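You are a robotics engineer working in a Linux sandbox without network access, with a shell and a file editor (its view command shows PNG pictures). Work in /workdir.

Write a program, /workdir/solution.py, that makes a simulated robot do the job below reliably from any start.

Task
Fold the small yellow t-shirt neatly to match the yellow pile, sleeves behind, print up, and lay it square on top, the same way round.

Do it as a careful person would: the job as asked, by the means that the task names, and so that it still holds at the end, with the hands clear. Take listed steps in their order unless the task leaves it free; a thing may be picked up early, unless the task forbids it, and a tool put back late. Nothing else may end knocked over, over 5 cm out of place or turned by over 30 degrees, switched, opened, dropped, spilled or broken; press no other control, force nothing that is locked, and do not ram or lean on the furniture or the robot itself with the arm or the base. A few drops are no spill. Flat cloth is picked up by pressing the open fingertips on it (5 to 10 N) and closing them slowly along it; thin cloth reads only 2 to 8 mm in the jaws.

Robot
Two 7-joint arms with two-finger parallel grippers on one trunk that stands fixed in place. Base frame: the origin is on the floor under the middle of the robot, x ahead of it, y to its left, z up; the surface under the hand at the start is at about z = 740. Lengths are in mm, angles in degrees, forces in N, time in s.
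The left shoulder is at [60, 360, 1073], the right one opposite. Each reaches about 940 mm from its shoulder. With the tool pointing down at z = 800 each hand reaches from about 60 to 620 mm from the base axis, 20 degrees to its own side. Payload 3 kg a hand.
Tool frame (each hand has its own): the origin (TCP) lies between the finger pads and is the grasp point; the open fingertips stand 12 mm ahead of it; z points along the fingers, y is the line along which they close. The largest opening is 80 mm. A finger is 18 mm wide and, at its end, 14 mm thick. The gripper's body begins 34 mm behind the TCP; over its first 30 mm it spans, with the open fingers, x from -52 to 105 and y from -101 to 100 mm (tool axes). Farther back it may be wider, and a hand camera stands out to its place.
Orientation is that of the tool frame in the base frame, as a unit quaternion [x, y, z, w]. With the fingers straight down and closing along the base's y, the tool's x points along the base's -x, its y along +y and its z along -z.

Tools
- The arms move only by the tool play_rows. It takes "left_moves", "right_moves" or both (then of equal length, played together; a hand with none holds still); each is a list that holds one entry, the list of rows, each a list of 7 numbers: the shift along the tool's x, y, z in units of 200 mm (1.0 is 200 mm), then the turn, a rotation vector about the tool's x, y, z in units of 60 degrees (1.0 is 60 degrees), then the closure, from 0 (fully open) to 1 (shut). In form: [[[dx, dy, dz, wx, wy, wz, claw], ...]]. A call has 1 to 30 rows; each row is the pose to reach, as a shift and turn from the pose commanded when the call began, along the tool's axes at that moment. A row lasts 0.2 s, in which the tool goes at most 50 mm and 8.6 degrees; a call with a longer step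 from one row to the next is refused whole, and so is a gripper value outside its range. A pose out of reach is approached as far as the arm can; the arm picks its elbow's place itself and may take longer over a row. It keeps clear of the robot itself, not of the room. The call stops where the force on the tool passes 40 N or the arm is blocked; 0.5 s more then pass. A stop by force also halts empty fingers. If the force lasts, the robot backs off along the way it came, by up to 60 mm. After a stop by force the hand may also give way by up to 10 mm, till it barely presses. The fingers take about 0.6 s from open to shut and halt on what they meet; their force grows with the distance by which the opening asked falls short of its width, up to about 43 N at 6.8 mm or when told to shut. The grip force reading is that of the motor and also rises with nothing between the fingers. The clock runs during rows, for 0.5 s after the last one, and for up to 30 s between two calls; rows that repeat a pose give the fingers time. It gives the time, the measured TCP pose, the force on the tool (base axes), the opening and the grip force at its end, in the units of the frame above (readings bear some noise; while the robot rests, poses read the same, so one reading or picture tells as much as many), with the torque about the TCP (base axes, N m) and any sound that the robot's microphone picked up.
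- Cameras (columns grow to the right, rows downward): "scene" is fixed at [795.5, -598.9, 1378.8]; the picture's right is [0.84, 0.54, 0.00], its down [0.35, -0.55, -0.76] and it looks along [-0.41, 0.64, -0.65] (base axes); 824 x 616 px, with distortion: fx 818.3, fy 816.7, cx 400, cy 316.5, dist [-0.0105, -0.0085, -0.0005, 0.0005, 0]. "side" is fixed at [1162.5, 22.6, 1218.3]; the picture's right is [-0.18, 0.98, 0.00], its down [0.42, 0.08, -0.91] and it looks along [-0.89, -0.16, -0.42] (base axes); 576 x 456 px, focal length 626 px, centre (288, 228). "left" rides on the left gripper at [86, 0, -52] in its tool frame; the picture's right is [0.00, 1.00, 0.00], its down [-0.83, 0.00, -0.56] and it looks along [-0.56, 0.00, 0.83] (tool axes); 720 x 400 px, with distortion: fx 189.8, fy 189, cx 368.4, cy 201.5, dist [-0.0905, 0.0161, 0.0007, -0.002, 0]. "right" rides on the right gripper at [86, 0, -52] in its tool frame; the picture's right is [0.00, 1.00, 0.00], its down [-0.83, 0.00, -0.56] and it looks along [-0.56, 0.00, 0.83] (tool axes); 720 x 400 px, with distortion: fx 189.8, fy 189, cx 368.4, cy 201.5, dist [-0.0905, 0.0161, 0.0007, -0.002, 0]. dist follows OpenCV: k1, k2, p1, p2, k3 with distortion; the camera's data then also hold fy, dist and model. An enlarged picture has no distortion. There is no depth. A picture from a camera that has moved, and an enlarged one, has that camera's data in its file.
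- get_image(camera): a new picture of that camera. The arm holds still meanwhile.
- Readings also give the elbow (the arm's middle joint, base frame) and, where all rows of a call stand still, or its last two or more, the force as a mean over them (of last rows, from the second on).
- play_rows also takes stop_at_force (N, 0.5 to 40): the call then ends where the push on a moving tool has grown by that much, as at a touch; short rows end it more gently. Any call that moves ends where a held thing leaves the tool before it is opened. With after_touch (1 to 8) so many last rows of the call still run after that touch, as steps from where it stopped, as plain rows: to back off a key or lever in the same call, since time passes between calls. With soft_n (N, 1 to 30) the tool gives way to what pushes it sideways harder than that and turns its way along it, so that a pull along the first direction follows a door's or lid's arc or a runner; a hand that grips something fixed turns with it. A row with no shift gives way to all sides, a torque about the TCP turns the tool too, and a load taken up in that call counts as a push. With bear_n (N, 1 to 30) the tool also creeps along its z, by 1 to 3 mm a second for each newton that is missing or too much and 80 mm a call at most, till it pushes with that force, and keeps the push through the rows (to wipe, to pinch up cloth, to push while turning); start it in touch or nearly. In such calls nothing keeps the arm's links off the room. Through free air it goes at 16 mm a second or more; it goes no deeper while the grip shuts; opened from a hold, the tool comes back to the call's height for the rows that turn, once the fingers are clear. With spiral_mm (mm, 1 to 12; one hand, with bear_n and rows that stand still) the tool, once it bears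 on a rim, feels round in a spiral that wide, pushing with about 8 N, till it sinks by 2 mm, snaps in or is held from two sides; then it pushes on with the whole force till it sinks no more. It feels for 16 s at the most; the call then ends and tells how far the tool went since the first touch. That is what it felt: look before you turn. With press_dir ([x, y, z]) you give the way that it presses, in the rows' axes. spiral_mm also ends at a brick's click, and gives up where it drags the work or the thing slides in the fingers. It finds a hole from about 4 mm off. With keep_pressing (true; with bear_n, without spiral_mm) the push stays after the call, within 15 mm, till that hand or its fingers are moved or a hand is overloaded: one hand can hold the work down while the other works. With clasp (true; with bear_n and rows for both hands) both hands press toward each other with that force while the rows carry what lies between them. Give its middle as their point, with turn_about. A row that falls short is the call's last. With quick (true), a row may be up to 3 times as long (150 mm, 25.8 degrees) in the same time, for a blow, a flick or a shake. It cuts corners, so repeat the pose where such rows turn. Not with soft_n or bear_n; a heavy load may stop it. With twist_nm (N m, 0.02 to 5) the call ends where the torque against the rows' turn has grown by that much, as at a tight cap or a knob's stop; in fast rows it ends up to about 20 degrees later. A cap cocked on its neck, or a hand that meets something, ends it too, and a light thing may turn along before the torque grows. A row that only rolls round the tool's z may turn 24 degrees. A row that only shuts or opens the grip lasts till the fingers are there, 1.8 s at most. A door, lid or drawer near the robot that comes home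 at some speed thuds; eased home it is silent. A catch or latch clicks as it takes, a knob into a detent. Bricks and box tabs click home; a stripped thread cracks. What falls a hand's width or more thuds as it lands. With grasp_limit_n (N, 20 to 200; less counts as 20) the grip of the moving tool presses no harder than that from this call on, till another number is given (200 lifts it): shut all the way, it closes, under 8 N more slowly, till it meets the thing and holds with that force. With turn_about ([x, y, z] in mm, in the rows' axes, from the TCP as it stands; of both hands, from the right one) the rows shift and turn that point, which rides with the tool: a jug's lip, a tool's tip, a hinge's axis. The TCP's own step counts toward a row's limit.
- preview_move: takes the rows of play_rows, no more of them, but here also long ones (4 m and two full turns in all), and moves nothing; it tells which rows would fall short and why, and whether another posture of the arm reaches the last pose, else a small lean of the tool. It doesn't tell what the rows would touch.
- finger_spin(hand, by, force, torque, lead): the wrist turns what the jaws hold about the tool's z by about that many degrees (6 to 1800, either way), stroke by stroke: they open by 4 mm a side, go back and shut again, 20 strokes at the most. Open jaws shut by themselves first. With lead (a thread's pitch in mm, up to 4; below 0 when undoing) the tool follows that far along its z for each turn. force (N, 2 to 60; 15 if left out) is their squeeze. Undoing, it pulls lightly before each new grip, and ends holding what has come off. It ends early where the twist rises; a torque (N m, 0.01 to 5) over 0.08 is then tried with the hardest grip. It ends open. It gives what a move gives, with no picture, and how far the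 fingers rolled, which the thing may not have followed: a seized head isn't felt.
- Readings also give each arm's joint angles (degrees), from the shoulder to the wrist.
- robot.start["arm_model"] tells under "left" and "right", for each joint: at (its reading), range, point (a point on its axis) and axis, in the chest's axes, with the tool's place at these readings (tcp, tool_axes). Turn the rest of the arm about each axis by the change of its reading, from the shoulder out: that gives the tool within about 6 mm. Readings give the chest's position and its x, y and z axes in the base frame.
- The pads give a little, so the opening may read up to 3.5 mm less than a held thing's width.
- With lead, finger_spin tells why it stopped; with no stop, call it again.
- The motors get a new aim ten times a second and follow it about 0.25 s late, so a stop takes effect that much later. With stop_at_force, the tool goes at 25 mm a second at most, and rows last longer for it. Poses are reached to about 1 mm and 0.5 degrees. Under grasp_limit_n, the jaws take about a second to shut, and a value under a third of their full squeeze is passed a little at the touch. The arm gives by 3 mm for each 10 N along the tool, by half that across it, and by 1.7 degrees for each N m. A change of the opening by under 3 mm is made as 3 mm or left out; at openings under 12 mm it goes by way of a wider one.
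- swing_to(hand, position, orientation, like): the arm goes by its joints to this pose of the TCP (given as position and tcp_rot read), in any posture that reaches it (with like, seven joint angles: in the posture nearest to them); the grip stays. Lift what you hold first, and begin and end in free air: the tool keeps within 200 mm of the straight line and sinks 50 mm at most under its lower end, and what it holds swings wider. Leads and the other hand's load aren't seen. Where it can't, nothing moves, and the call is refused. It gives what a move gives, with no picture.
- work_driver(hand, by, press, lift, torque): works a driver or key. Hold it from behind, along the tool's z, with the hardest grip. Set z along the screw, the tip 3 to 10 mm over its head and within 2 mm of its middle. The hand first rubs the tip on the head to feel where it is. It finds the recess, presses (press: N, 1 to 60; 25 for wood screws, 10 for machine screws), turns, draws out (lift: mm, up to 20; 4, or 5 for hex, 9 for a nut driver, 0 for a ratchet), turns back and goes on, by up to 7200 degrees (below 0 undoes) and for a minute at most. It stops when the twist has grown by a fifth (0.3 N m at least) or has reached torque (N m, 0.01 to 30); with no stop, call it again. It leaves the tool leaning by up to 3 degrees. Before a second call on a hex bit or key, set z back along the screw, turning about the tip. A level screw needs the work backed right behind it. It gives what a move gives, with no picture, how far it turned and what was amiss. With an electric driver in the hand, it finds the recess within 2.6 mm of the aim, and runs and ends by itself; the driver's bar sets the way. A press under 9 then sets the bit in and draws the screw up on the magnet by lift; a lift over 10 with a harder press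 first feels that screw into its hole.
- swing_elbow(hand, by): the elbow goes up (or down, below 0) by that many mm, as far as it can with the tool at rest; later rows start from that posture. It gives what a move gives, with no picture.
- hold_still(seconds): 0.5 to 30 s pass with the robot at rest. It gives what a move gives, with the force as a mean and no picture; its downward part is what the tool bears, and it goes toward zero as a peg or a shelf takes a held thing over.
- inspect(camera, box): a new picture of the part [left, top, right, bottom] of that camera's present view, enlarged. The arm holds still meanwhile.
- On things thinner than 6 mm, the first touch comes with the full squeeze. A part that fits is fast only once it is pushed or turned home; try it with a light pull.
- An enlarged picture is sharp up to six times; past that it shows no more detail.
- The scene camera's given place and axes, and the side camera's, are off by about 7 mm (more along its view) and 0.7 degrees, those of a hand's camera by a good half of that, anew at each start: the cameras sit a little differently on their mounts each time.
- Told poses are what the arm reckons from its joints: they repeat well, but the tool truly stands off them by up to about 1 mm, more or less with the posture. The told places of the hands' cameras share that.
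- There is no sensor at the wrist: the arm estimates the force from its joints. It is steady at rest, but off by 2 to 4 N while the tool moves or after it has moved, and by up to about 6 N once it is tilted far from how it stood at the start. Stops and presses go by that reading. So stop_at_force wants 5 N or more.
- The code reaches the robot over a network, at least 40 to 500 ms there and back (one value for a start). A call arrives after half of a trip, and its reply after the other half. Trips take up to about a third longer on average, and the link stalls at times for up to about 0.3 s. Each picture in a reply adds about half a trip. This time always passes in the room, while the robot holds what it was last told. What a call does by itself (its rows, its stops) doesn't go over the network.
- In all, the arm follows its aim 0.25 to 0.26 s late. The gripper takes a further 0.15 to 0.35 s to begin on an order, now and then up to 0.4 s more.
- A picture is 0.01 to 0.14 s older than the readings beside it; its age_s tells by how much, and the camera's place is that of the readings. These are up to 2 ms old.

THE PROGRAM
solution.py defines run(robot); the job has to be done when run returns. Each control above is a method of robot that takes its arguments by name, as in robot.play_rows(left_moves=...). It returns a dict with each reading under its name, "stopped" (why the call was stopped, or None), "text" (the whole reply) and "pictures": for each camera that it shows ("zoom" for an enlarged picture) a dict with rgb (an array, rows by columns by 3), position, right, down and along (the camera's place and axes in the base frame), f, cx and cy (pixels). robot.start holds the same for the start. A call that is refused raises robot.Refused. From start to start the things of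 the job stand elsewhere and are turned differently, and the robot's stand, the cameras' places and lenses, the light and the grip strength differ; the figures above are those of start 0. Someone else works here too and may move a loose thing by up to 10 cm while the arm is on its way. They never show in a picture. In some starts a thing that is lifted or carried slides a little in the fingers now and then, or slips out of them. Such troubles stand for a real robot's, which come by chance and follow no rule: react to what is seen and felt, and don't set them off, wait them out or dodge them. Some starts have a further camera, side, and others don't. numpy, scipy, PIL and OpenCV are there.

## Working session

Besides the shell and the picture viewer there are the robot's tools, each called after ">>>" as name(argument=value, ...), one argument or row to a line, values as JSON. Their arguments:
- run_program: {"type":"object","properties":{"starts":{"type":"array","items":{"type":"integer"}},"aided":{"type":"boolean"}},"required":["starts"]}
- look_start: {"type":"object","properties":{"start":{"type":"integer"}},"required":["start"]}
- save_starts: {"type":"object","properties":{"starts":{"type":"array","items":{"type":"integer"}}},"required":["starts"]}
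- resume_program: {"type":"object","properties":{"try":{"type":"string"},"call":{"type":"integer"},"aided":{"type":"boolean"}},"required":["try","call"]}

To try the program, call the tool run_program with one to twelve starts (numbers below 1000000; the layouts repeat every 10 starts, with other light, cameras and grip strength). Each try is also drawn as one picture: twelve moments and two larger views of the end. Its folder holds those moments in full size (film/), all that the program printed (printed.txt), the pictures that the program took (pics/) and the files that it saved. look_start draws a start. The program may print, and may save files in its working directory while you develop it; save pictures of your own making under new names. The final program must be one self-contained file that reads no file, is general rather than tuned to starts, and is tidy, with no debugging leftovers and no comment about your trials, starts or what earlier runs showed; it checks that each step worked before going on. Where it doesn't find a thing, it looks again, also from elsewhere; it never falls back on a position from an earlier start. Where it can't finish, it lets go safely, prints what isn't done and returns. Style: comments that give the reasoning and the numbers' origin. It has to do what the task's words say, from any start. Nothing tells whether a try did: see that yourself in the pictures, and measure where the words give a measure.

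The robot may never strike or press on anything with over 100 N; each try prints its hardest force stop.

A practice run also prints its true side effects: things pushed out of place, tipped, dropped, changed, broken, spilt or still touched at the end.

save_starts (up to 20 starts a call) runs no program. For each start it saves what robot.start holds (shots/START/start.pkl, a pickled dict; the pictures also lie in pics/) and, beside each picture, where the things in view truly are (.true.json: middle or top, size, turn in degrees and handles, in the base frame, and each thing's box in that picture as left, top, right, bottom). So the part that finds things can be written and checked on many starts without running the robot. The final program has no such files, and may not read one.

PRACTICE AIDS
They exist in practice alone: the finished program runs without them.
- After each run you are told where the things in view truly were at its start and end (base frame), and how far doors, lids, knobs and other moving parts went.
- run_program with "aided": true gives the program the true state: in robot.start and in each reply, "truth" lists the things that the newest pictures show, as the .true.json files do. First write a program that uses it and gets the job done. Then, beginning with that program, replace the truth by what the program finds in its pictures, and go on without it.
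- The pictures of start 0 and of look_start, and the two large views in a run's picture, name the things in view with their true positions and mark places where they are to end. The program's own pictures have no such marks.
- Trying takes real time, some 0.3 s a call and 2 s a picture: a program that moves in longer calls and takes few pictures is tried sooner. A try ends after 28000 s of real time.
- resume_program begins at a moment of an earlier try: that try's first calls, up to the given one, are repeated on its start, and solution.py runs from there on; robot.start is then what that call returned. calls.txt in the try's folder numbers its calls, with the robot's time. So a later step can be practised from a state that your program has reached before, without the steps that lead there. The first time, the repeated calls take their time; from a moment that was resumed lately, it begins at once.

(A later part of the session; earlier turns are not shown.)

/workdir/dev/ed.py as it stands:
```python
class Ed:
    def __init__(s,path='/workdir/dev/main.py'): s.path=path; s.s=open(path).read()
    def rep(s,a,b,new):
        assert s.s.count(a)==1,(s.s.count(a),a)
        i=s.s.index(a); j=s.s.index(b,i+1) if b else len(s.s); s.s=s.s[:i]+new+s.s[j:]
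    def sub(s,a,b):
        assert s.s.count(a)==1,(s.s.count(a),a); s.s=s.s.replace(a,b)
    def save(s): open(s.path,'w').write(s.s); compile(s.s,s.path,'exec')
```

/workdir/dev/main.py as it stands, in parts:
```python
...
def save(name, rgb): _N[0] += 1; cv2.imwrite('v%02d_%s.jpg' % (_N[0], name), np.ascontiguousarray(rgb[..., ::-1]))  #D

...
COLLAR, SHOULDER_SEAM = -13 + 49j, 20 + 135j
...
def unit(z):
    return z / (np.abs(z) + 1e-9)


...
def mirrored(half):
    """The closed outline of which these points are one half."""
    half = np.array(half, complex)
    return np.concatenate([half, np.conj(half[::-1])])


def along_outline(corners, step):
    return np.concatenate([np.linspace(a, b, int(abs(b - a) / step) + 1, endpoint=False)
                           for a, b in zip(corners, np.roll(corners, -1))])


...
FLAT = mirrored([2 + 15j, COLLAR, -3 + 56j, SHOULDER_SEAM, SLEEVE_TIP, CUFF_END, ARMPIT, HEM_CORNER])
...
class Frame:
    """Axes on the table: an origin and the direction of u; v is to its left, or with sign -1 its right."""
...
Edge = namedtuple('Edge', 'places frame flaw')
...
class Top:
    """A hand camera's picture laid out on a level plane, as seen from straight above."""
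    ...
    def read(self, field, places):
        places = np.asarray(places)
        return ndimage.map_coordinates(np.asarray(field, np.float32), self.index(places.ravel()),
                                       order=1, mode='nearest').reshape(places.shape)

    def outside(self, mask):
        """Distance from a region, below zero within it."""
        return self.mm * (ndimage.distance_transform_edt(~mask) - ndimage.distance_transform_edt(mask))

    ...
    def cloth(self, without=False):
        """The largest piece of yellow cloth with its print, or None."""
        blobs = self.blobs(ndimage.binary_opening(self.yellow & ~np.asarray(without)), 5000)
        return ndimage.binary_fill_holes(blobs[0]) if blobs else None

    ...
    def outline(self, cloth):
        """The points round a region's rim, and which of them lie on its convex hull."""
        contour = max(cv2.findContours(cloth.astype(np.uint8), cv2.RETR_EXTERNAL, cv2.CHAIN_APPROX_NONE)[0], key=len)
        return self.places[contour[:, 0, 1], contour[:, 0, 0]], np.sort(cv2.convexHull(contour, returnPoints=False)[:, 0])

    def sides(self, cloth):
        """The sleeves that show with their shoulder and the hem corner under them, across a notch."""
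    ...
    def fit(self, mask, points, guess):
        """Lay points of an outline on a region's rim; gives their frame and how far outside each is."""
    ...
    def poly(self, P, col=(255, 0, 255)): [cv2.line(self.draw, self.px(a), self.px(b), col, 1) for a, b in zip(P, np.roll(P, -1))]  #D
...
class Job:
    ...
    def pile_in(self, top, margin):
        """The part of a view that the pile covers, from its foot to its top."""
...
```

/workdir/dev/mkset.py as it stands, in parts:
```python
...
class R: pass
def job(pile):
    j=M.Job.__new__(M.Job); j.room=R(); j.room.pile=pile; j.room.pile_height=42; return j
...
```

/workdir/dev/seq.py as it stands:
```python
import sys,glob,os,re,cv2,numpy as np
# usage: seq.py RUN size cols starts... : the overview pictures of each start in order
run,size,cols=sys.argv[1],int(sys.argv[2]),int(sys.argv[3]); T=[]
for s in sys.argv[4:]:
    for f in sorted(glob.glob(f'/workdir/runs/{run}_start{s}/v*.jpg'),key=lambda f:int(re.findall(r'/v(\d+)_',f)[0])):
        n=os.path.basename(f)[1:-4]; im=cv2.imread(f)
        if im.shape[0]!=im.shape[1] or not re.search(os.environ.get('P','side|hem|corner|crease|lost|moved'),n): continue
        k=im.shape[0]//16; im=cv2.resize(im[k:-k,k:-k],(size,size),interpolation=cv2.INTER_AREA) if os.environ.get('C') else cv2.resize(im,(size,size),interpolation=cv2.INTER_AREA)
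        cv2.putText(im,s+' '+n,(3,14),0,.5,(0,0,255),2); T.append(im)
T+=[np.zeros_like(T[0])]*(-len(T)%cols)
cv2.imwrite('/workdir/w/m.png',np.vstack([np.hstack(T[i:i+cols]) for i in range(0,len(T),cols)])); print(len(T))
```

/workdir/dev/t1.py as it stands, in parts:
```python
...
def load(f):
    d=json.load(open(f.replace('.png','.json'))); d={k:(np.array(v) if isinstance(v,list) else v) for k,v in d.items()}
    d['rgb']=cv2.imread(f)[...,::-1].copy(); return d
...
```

View /workdir/w/m.png

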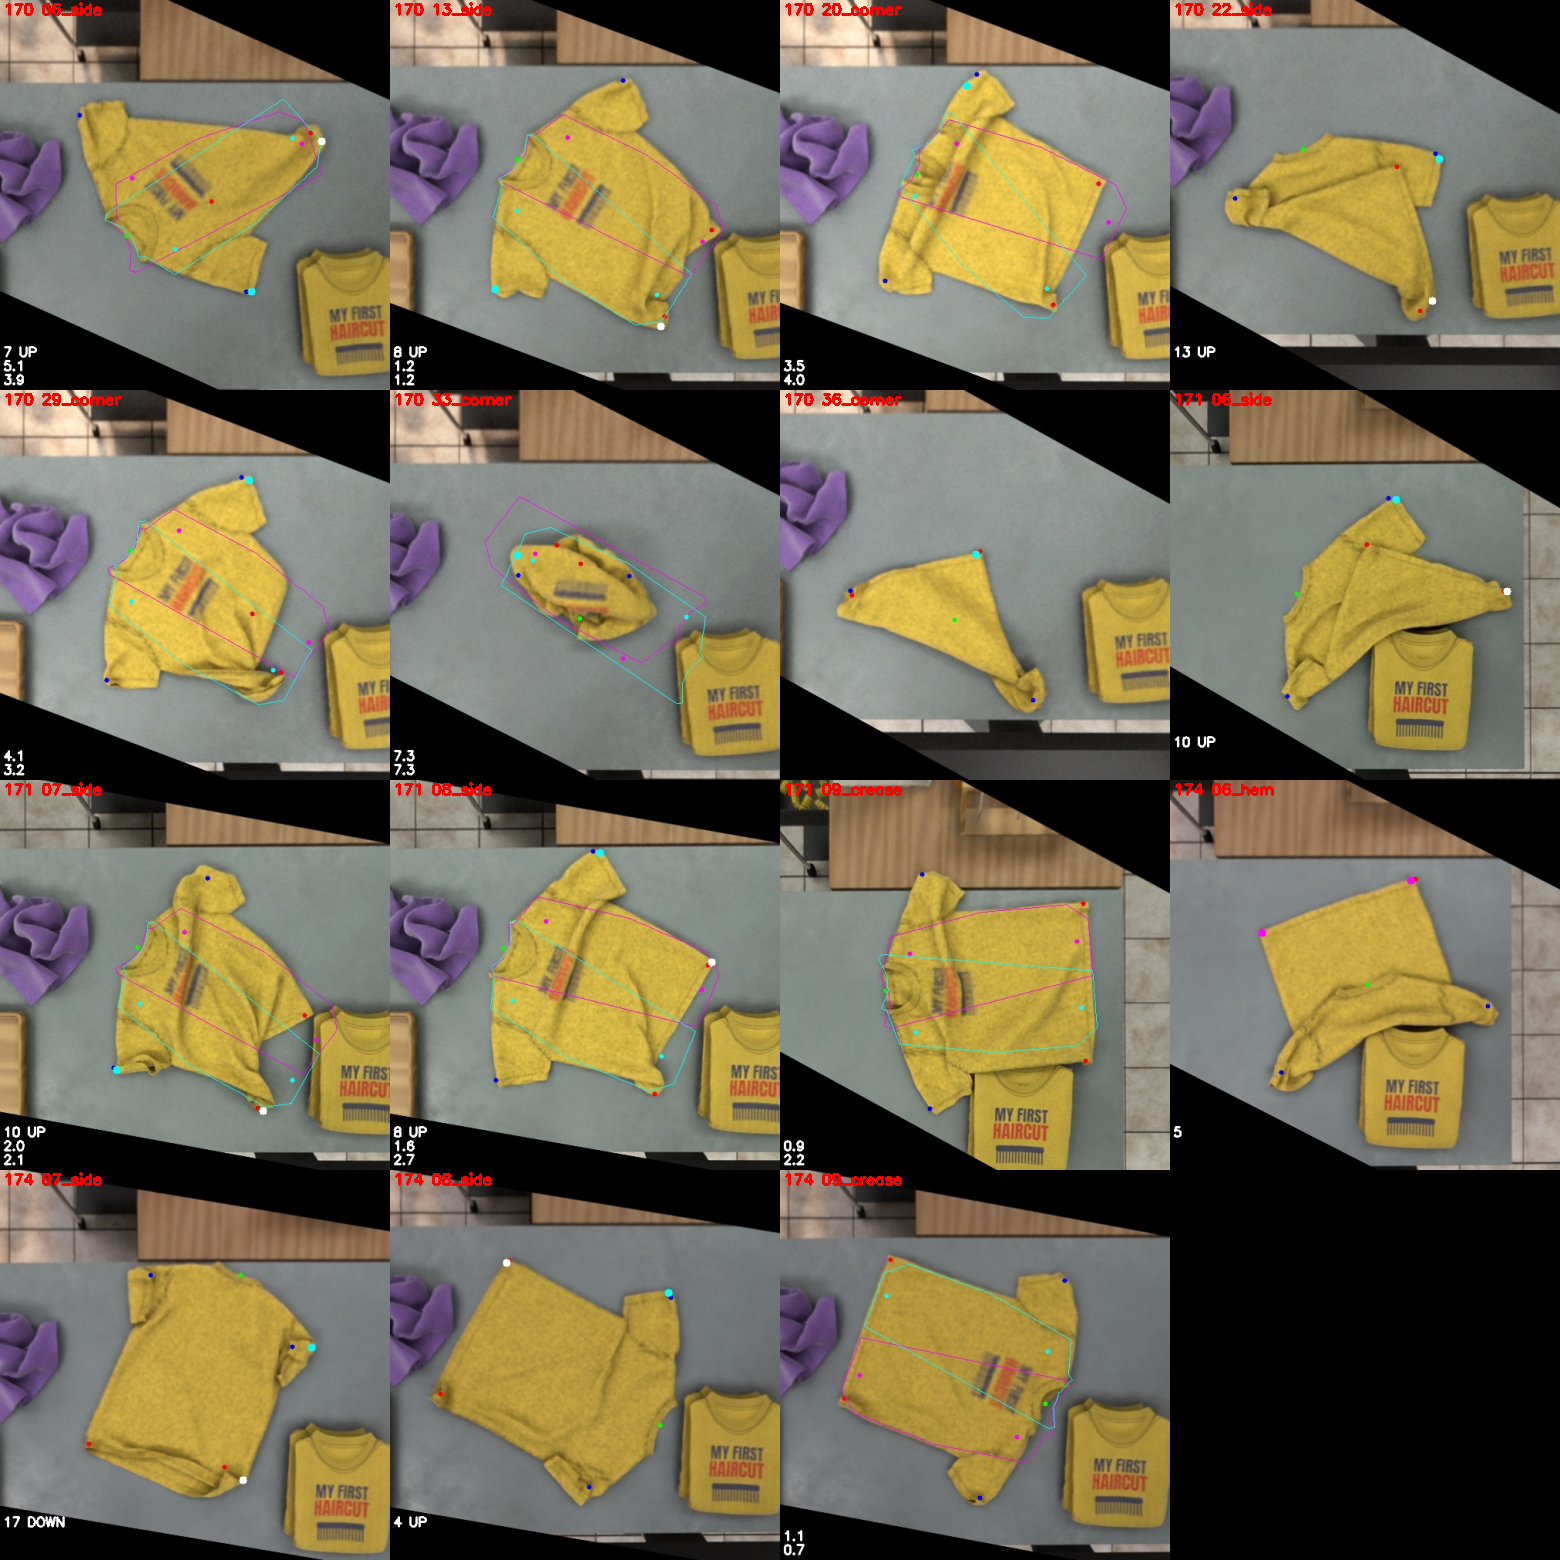

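```bash
cd /workdir; python3 dev/seq.py 017 390 4 172 177 178 181 187 179
```

```text
44
```

View /workdir/w/m.png

```text
read_image /workdir/w/m.png failed: ret.returncode=1, ret.stderr=b'convert: the picture is 1560x4290 pixels; each side may be at most 4096\n'
```

```bash
cd /workdir; P='side|hem|corner|crease' python3 dev/seq.py 017 390 4 172 177 178 181 187 179
```

```text
20
```

View /workdir/w/m.png

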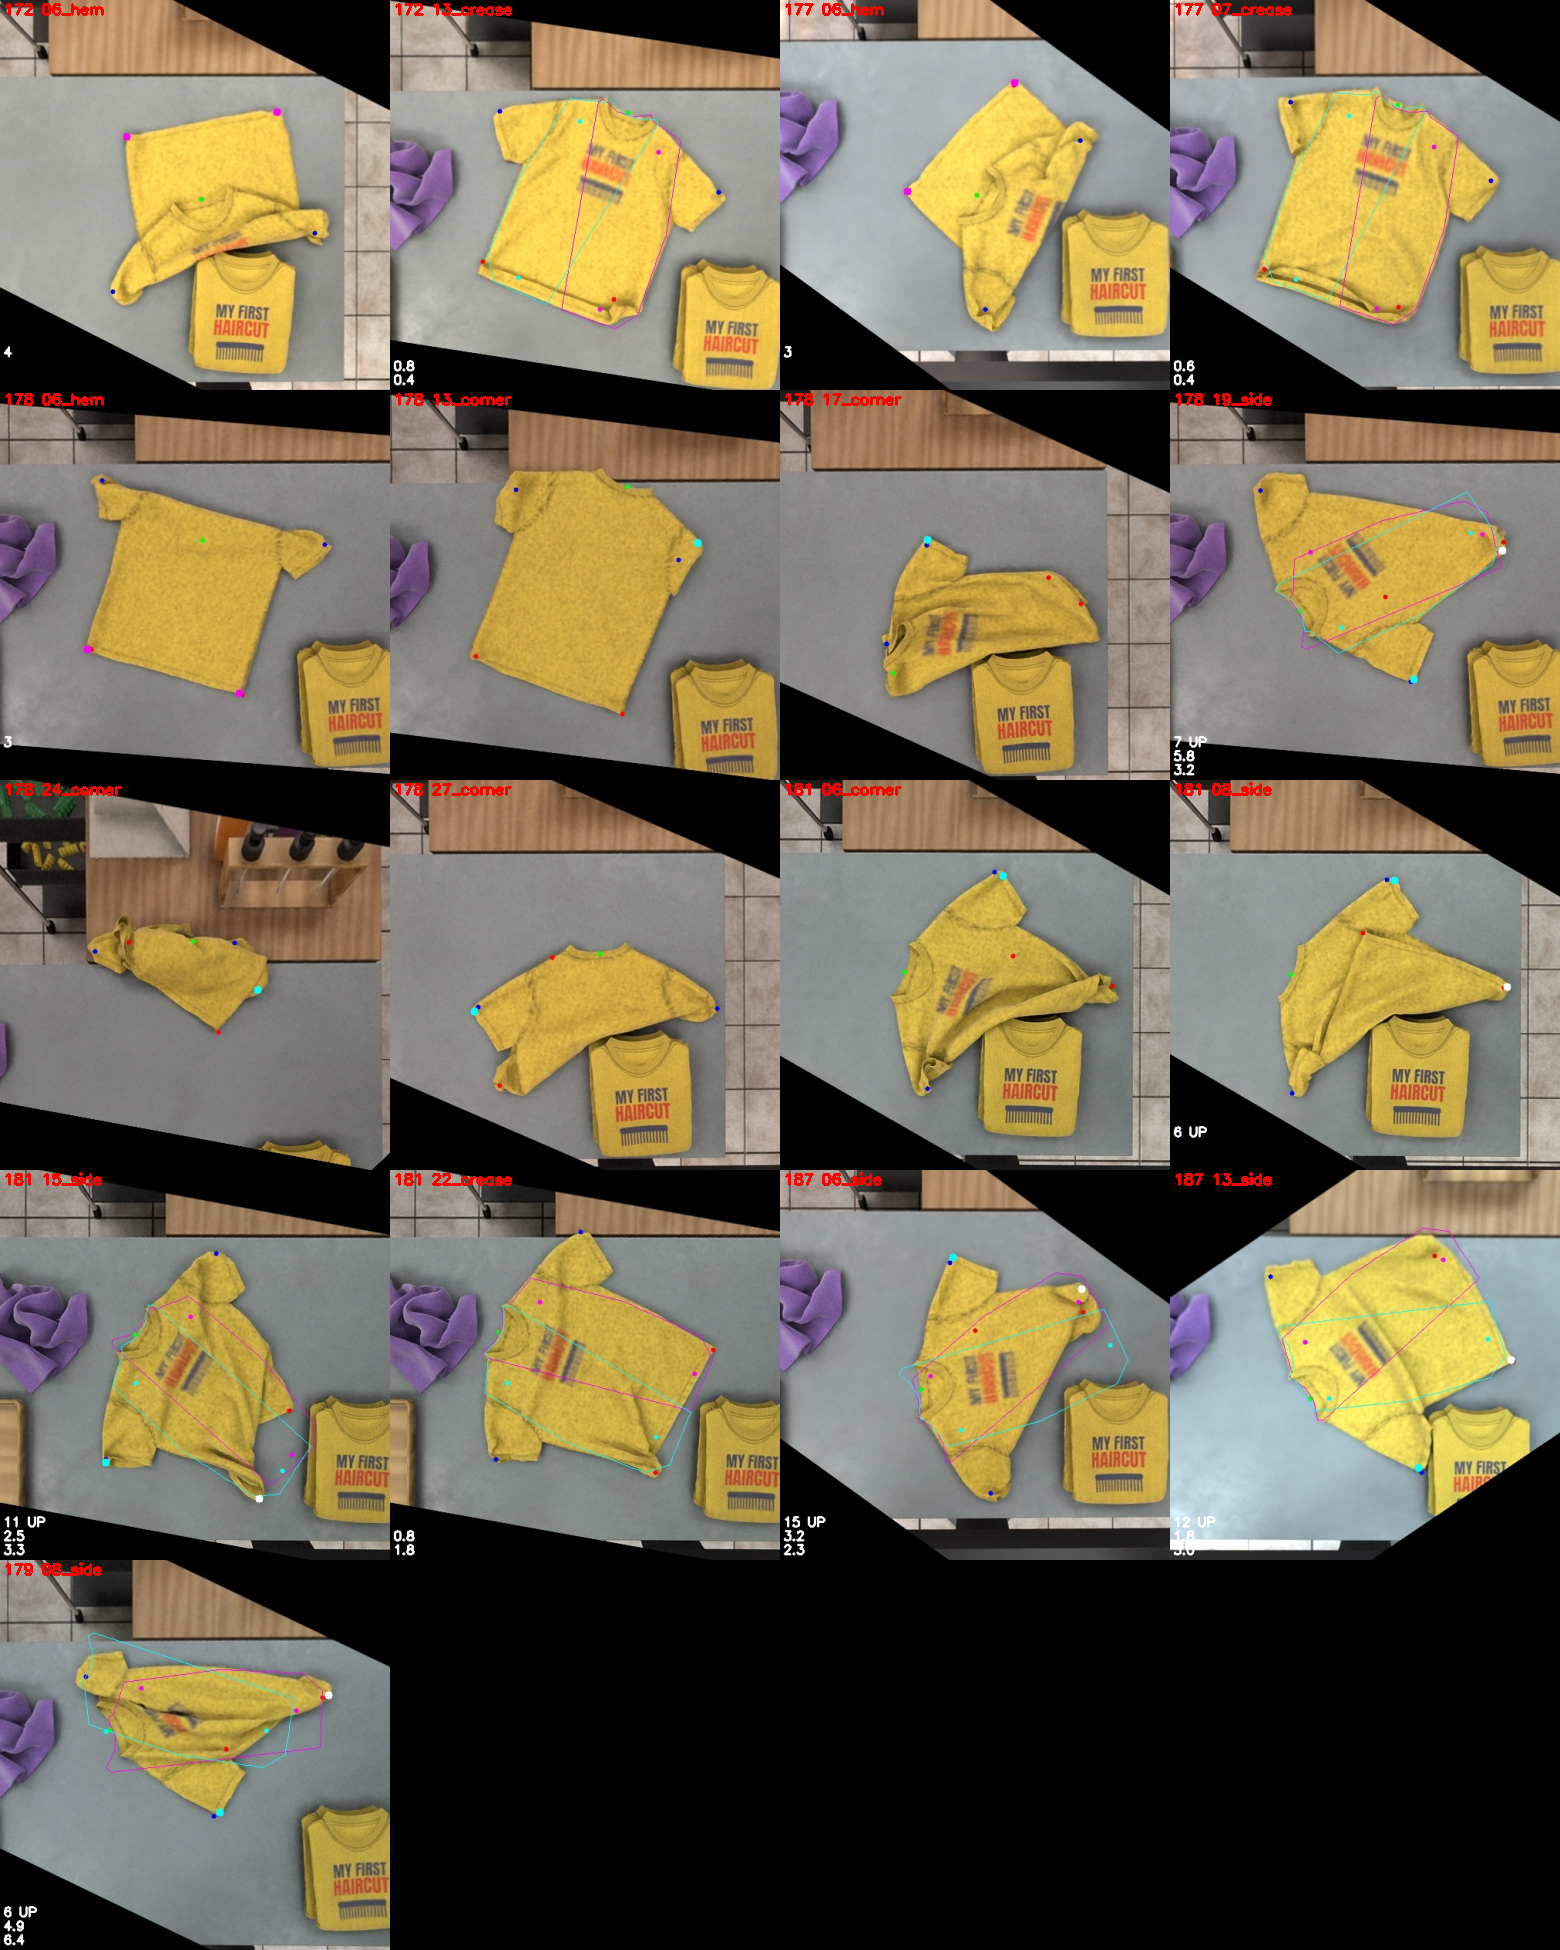

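```bash
cd /workdir; P='room|side|hem|corner|crease' python3 dev/seq.py 017 390 4 173 176 175
```

```text
20
```

View /workdir/w/m.png

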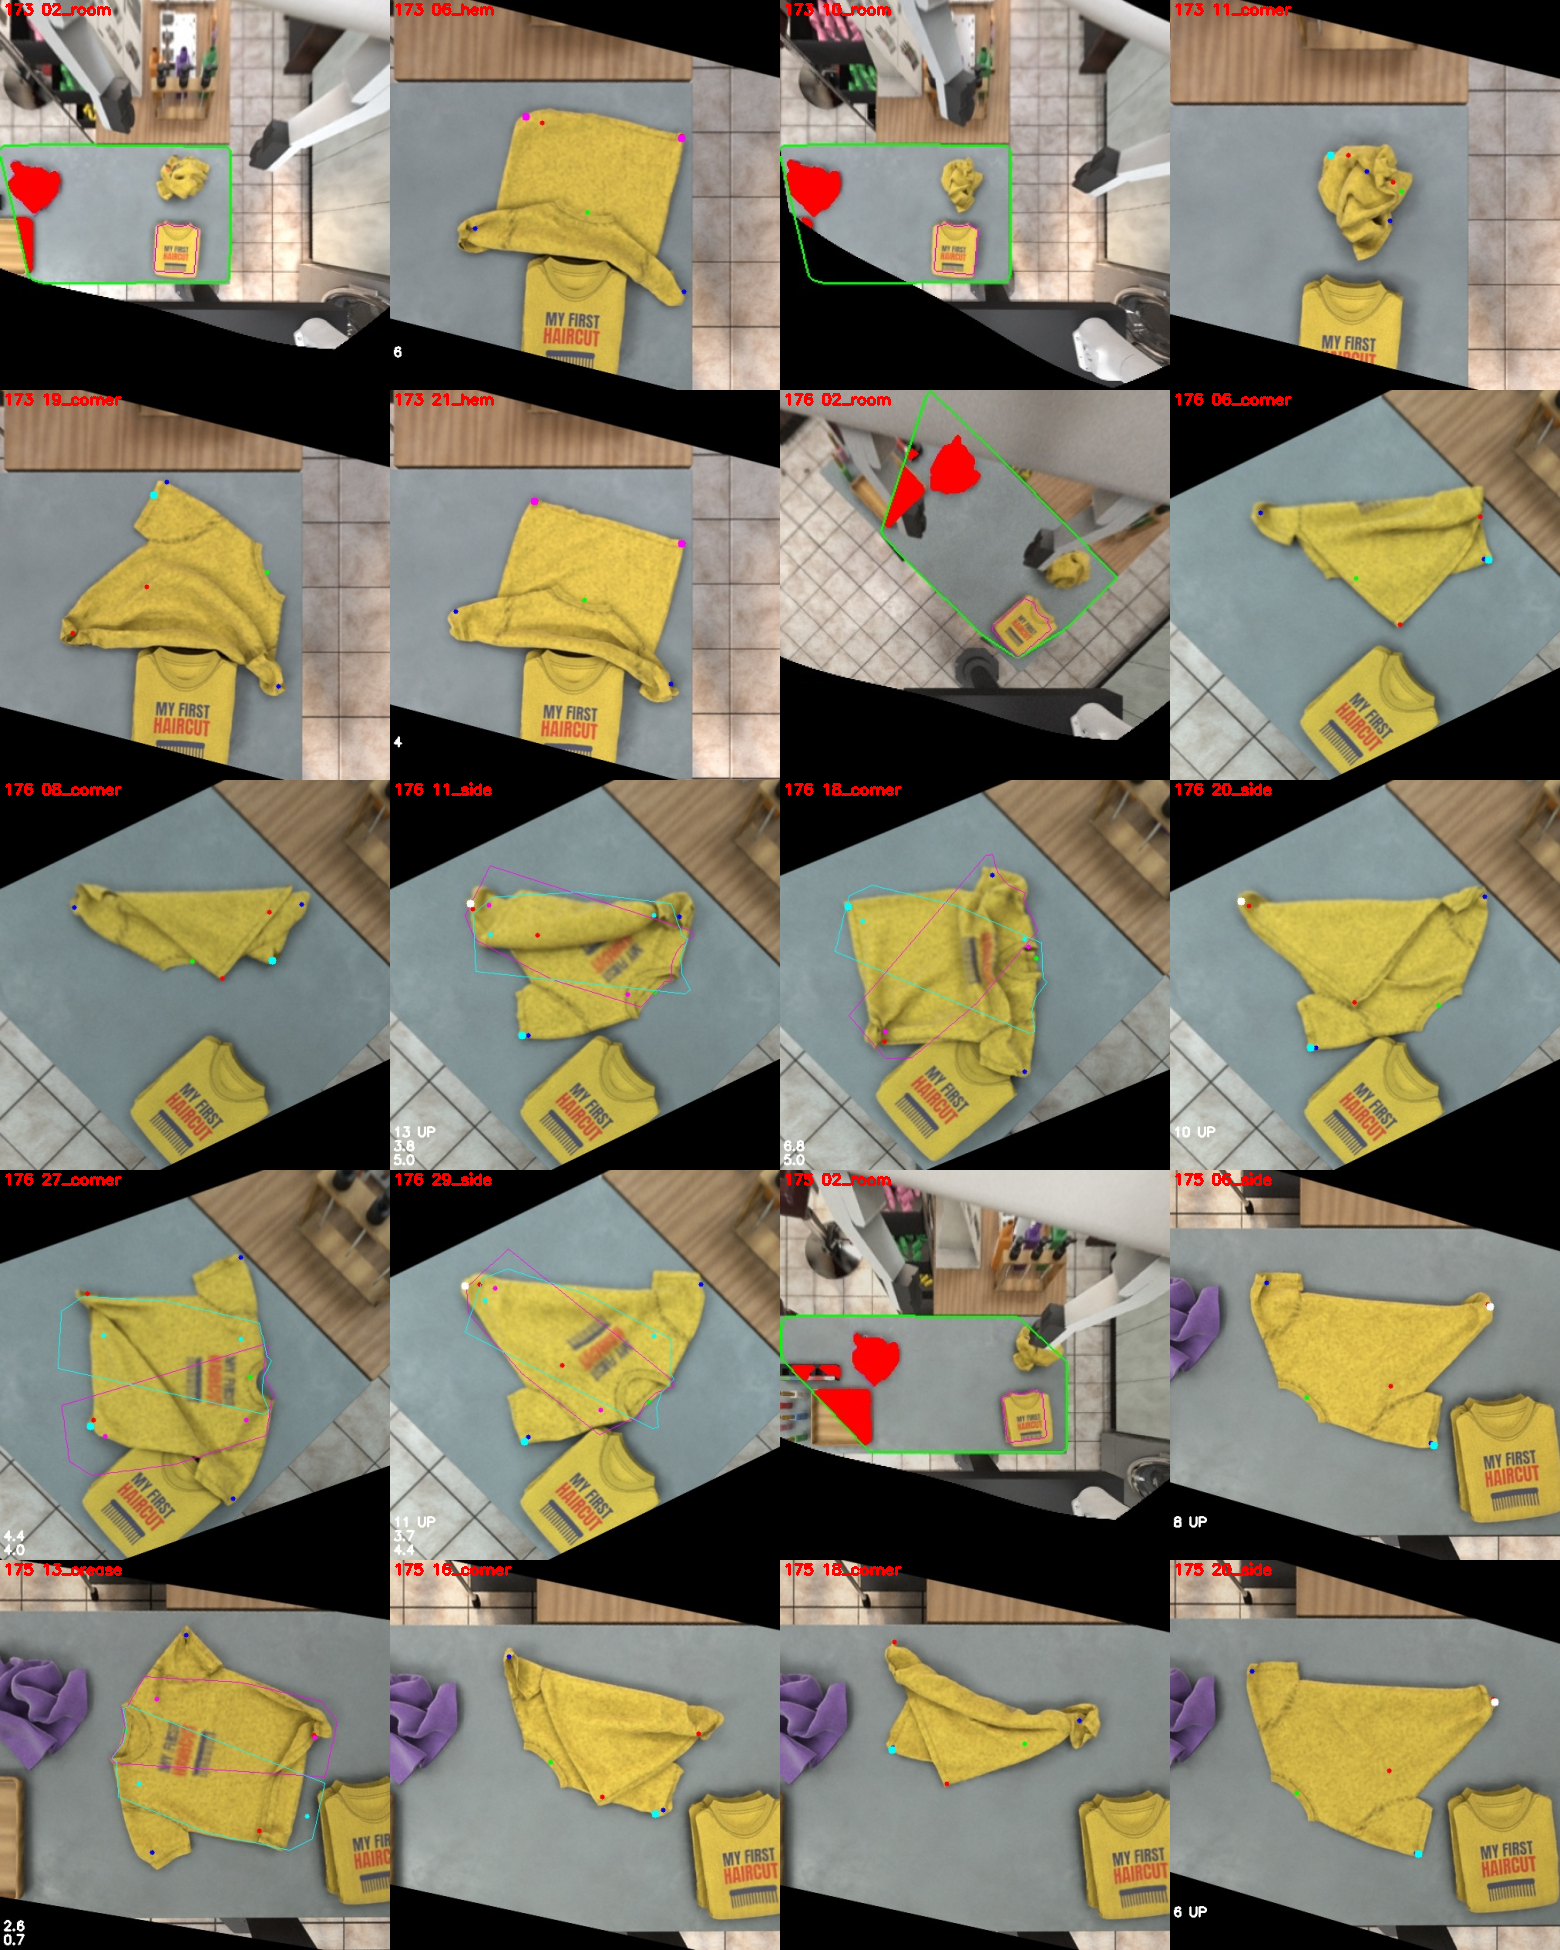

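```bash
cd /workdir/dev; cp main.py main_v5.py; cat > /tmp/e.py <<'EOF'
from ed import Ed
e=Ed()
e.sub('''    def hems(self, cloth):''','''    def necks(self, cloth):
        """The stretches of the rim that are shaped like the collar between both shoulders."""
        (rim, _), found = self.outline(cloth), []
        model, reach = along_outline(FLAT, 6), int(45 / self.mm)
        model = model[model.real < 18]
        inward = unit(np.roll(rim, -reach) - np.roll(rim, reach)) * 1j
        inward *= np.sign(np.median(self.read(cloth, rim + 9 * inward)) - 0.5)
        rough = self.read(np.abs(self.outside(cloth)), rim[:, None] + inward[:, None] * model).mean(1)
        for k in np.flatnonzero((rough < 12) & (rough == ndimage.minimum_filter1d(rough, reach, mode='wrap'))):
            frame, misses = self.fit(cloth, model, Frame(rim[k], inward[k]))
            shoulders = np.array([rim[np.abs(rim - frame(z)).argmin()] for z in (15 + 120j, 15 - 120j)])
            self.dbg = getattr(self, 'dbg', []) + [(model, misses)]  #D
            found.append(Edge(shoulders, frame, np.sqrt(np.mean(misses ** 2))))
        return found

    def hems(self, cloth):''')
e.save()
EOF
PYTHONPATH=/workdir/dev python3 /tmp/e.py; cd /workdir; (python3 dev/mkset.py 017) ; cat > dev/tneck.py <<'EOF'
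import sys,os,pickle; sys.path.insert(0,'/workdir/dev')
from mkset import *
out=[]
for s in sum([pickle.load(open('/workdir/w/set_%s.pkl'%a,'rb')) for a in sys.argv[1:]],[]):
    if s['h']<500: continue
    t=Top(vis.load(s['f']),s['mid'],380,4,1.5); j=job(Frame(*s['pile'])); c=t.cloth(without=j.pile_in(t,20)); T=s['truth']
    N=t.necks(c); D=getattr(t,'dbg',[])
    S=[x.flaw for x in t.sides(c)]
    out.append(dict(s=s,N=[(n.flaw,abs(n.frame.origin-T[4]),n.frame.origin,n.frame.axis,d) for n,d in zip(N,D)],side=min(S+[99]),onrim=abs(t.read(t.outside(c),T[4:5])[0])))
pickle.dump(out,open('/workdir/w/necks.pkl','wb'))
good=np.array([n[0] for o in out for n in o['N'] if n[1]<25]); bad=np.array([n[0] for o in out for n in o['N'] if n[1]>=25])
print(len(out),'on rim',sum(o['onrim']<10 for o in out)); B=np.arange(0,7,.5); print(B); print(np.histogram(good,B)[0],len(good)); print(np.histogram(bad,B)[0],len(bad))
EOF
time python3 dev/tneck.py 014_015_016 017
```

```text
53
205 on rim 150
[0.  0.5 1.  1.5 2.  2.5 3.  3.5 4.  4.5 5.  5.5 6.  6.5]
[ 0  0  0  0  1 10 16 26 15  9 11  4  9] 135
[  0   0   0   0   2   0   4   4   6  69 119 144 154] 1397
real	1m52.362s
user	1m51.403s
sys	0m0.560s
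```

```bash
cd /workdir; cat > dev/tneck2.py <<'EOF'
import sys,os,pickle; sys.path.insert(0,'/workdir/dev')
from mkset import *
import cv2
out=pickle.load(open('/workdir/w/necks.pkl','rb'))
G=[n[4] for o in out for n in o['N'] if n[1]<25 and n[0]<5.5]; m=G[0][0]; R=np.array([g[1] for g in G]); k=np.argsort(m.imag)
for z,a,b in zip(m[k],np.median(R,0)[k],R.std(0)[k]): print('%6.1f %6.1f  %5.1f %4.1f'%(z.real,z.imag,a,b))
T=[]
for o in out:
    for n in o['N']:
        if (n[1]<25 and 4<n[0]<7 and len(T)<60) or (n[1]>=25 and n[0]<4.6):
            s=o['s']; t=Top(vis.load(s['f']),n[2],170,4,1.5); t.poly(Frame(n[2],n[3])(m[k])); im=t.draw[...,::-1].copy()
            cv2.putText(im,'%s %.1f %d'%(s['name'],n[0],n[1]),(3,14),0,.5,(0,0,255) if n[1]>=25 else (255,0,0),2); T.append(im)
T=T[:49]; T+=[np.zeros_like(T[0])]*(-len(T)%7); cv2.imwrite('/workdir/w/m.png',np.vstack([np.hstack(T[i:i+7]) for i in range(0,len(T),7)]))
EOF
python3 dev/tneck2.py
```

```text
  16.7 -123.7    6.5  5.5
  15.1 -118.1    5.6  4.5
  13.4 -112.4    4.8  3.5
  11.8 -106.8    4.4  3.0
  10.1 -101.1    3.6  2.5
   8.5  -95.5    2.9  2.1
   6.9  -89.9    2.0  1.9
   5.2  -84.2    1.2  1.7
   3.6  -78.6    0.2  1.6
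   1.9  -72.9   -0.7  1.6
   0.3  -67.3   -1.8  1.8
  -1.4  -61.6   -2.6  2.2
  -3.0  -56.0   -4.2  2.9
  -6.3  -53.7   -3.2  3.1
  -9.7  -51.3   -2.0  3.5
 -13.0  -49.0    1.6  3.4
 -10.9  -44.1    1.7  2.8
  -8.7  -39.3    1.9  2.2
  -6.6  -34.4    1.6  2.0
  -4.4  -29.6   -0.4  2.1
  -2.3  -24.7   -1.7  2.1
  -0.1  -19.9   -2.8  2.3
   2.0  -15.0   -4.3  2.3
   2.0  -10.0   -4.0  2.2
   2.0   -5.0   -3.6  2.3
   2.0    0.0   -3.5  2.3
   2.0    5.0   -3.7  2.3
   2.0   10.0   -3.9  2.2
   2.0   15.0   -4.3  2.1
  -0.1   19.9   -3.1  2.0
  -2.3   24.7   -1.8  2.3
  -4.4   29.6   -0.0  2.2
  -6.6   34.4    1.5  2.1
  -8.7   39.3    1.9  2.1
 -10.9   44.1    2.0  2.6
 -13.0   49.0    2.1  2.6
  -9.7   51.3   -1.9  3.1
  -6.3   53.7   -3.8  3.2
  -3.0   56.0   -4.8  3.0
  -1.4   61.6   -3.0  2.4
   0.3   67.3   -2.1  2.1
   1.9   72.9   -1.1  2.0
   3.6   78.6    0.2  1.9
   5.2   84.2    1.3  1.9
   6.9   89.9    2.1  1.9
   8.5   95.5    2.7  2.1
  10.1  101.1    3.4  2.6
  11.8  106.8    4.2  3.1
  13.4  112.4    5.0  3.6
  15.1  118.1    5.7  4.1
  16.7  123.7    6.8  4.8
```

View /workdir/w/m.png

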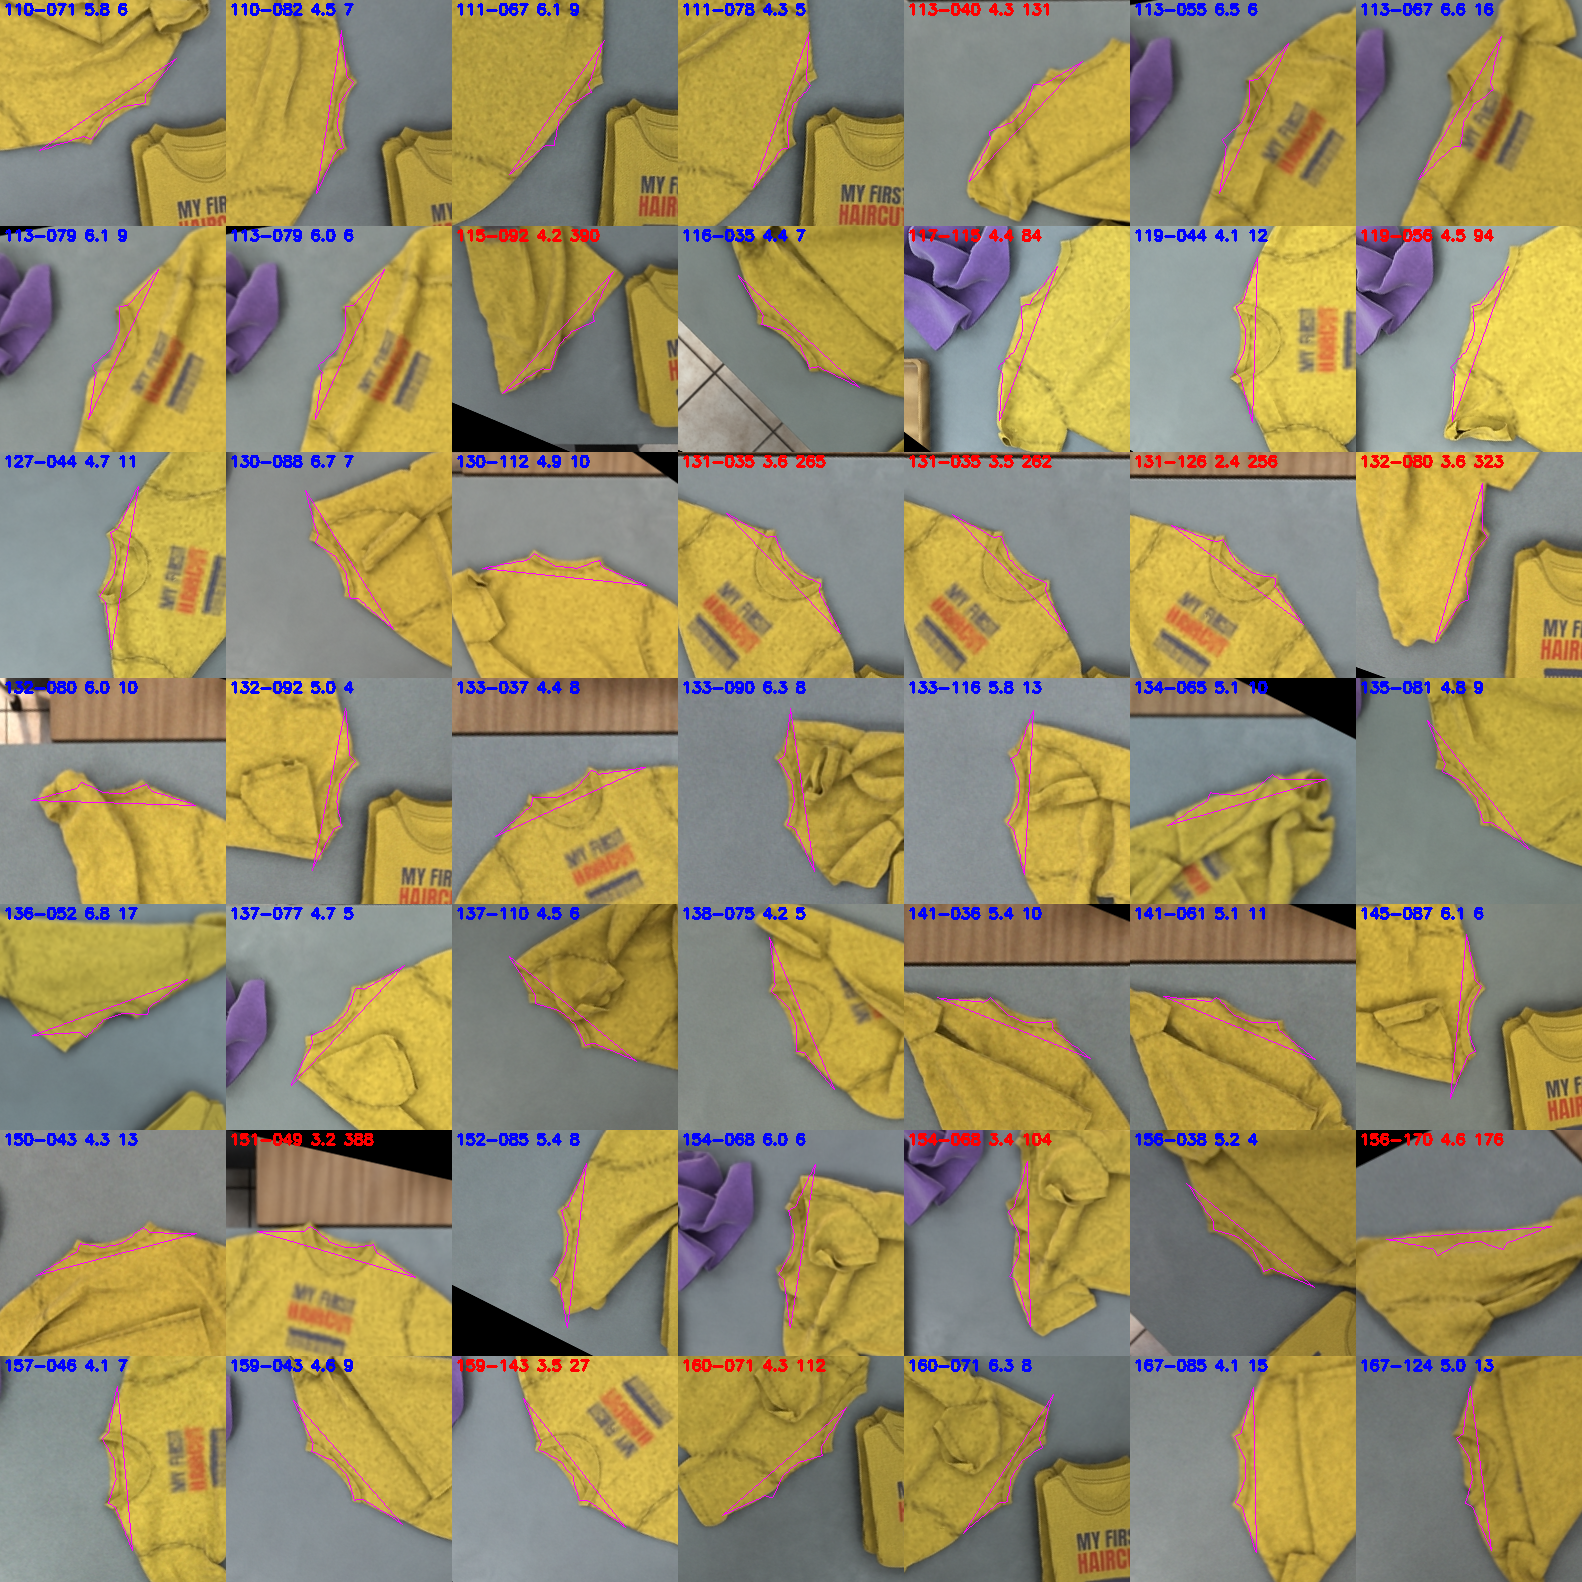

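```bash
cd /workdir/dev; cat > /tmp/e.py <<'EOF'
from ed import Ed
e=Ed()
e.sub("COLLAR, SHOULDER_SEAM = -13 + 49j, 20 + 135j","COLLAR, SHOULDER_SEAM = -13 + 51j, 28 + 135j")
e.sub("FLAT = mirrored([2 + 15j, COLLAR, -3 + 56j, SHOULDER_SEAM,","FLAT = mirrored([-2 + 15j, -5 + 36j, COLLAR, -5 + 59j, SHOULDER_SEAM,")
e.sub("model = model[model.real < 18]","model = model[model.real < 22]")
e.sub("rough < 12","rough < 8")
e.sub('''            found.append(Edge(shoulders, frame, np.sqrt(np.mean(misses ** 2))))''','''            # The shoulders bend easily; it is the collar's two points that tell a neck.
            bend = np.polyval(np.polyfit(model.imag, misses, 3), model.imag)
            found.append(Edge(shoulders, frame, np.std(misses - bend) + 0.2 * np.std(bend)))''')
e.save()
EOF
PYTHONPATH=/workdir/dev python3 /tmp/e.py; cd /workdir; sed -i 's/B=np.arange(0,7,.5)/B=np.arange(0,5,.25)/' dev/tneck.py; time python3 dev/tneck.py 014_015_016 017;  sed -i 's/n\[0\]<5.5\]/n[0]<2.5]/; s/4<n\[0\]<7 and len(T)<60/2.3<n[0]<3.2/; s/n\[0\]<4.6/n[0]<2.9/' dev/tneck2.py; python3 dev/tneck2.py | awk '$2>=0' | tr '\n' ';'
```

```text
205 on rim 150
[0.  0.2 0.5 0.8 1.  1.2 1.5 1.8 2.  2.2 2.5 2.8 3.  3.2 3.5 3.8 4.  4.2 4.5 4.8]
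[ 0  0  0  1 10 20 18  8  9  6  1  3  4  2  3  5  3  8  2] 131
[ 0  0  0  1  0  1  3  0  0  0  0  0  5  8 21 57 56 48 65] 1113
  -2.0    0.0    1.2  2.0;  -2.0    5.0    0.9  2.1;  -2.0   10.0    0.7  2.1;  -2.0   15.0   -0.4  2.0;  -2.8   20.2   -0.2  2.0;  -3.5   25.5   -0.6  1.9;  -4.2   30.8   -0.9  1.7;  -5.0   36.0   -1.8  1.5;  -7.7   41.0   -0.6  1.7; -10.3   46.0    0.0  1.5; -13.0   51.0    1.3  1.7;  -9.0   55.0   -2.0  2.6;  -5.0   59.0   -2.1  2.2;  -2.6   64.4   -0.7  1.9;  -0.3   69.9   -0.1  1.8;   2.1   75.3    0.3  1.8;   4.4   80.7   -0.0  1.7;   6.8   86.1    0.4  1.7;   9.1   91.6    0.4  2.0;  11.5   97.0    0.4  2.1;  13.9  102.4    0.8  2.3;  16.2  107.9    0.8  2.6;  18.6  113.3    0.8  3.1;  20.9  118.7    0.7  3.6;
real	1m42.186s
user	1m42.142s
sys	0m0.611s
```

View /workdir/w/m.png

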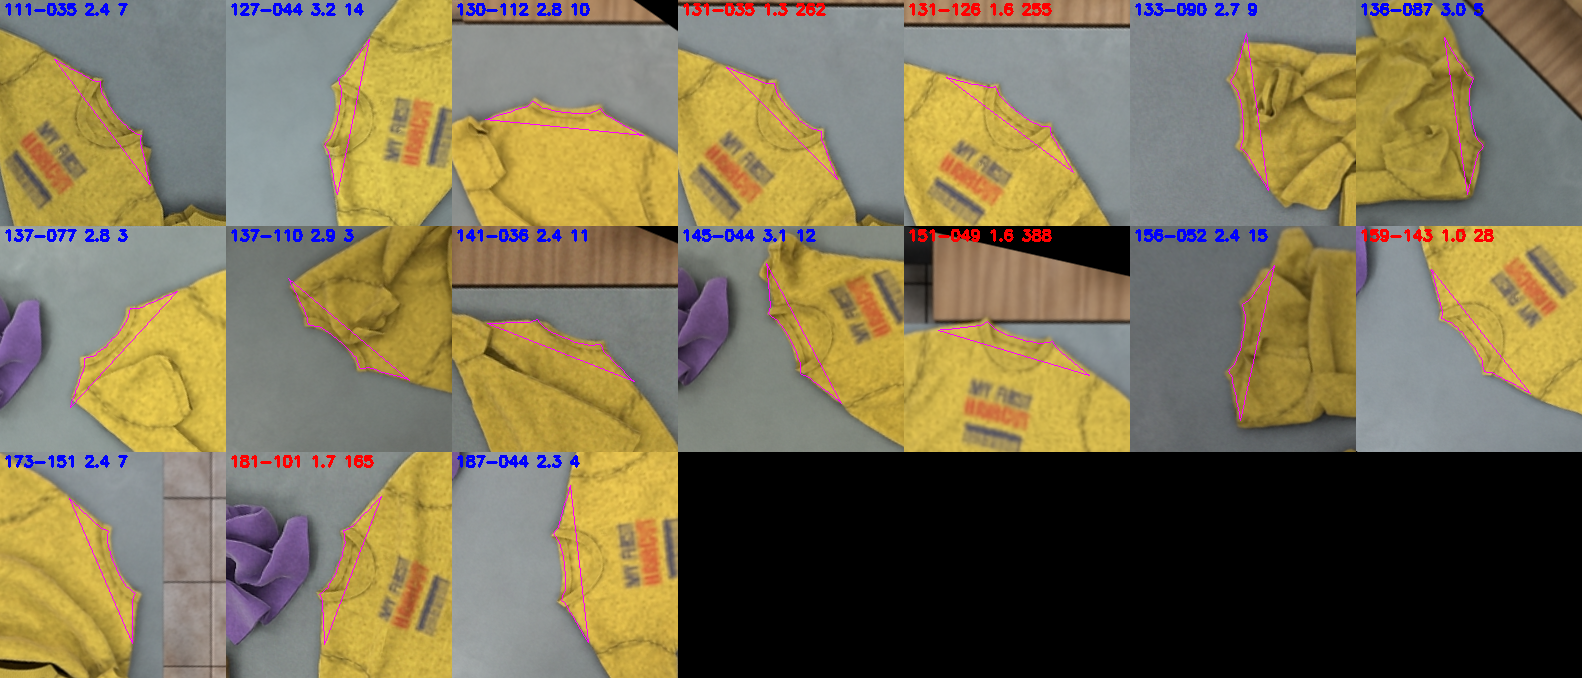

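```bash
cd /workdir; cat > dev/tneck3.py <<'EOF'
import sys,os,pickle; sys.path.insert(0,'/workdir/dev')
from mkset import *
import cv2
out=pickle.load(open('/workdir/w/necks.pkl','rb')); T=[]
nk=lambda o:min([n[0] for n in o['N']]+[99])
print('neck',sum(nk(o)<3 for o in out),'side only',sum(nk(o)>=3 and o['side']<13 for o in out),'neck only',sum(nk(o)<3 and o['side']>=13 for o in out))
for o in out:
    if nk(o)>=3 and (o['side']<13 or any(n[1]<20 and n[0]<4.6 for n in o['N'])):
        s=o['s']; t=Top(vis.load(s['f']),s['mid'],330,4,3); im=t.draw[...,::-1].copy(); tn=min([n[0] for n in o['N'] if n[1]<20]+[99])
        cv2.putText(im,'%s n%.1f s%d'%(s['name'],tn,o['side']),(3,14),0,.5,(0,0,255),2); T.append(im)
print(len(T)); T=T[:56]; T+=[np.zeros_like(T[0])]*(-len(T)%7); cv2.imwrite('/workdir/w/m.png',np.vstack([np.hstack(T[i:i+7]) for i in range(0,len(T),7)]))
EOF
python3 dev/tneck3.py
```

```text
neck 81 side only 40 neck only 17
54
```

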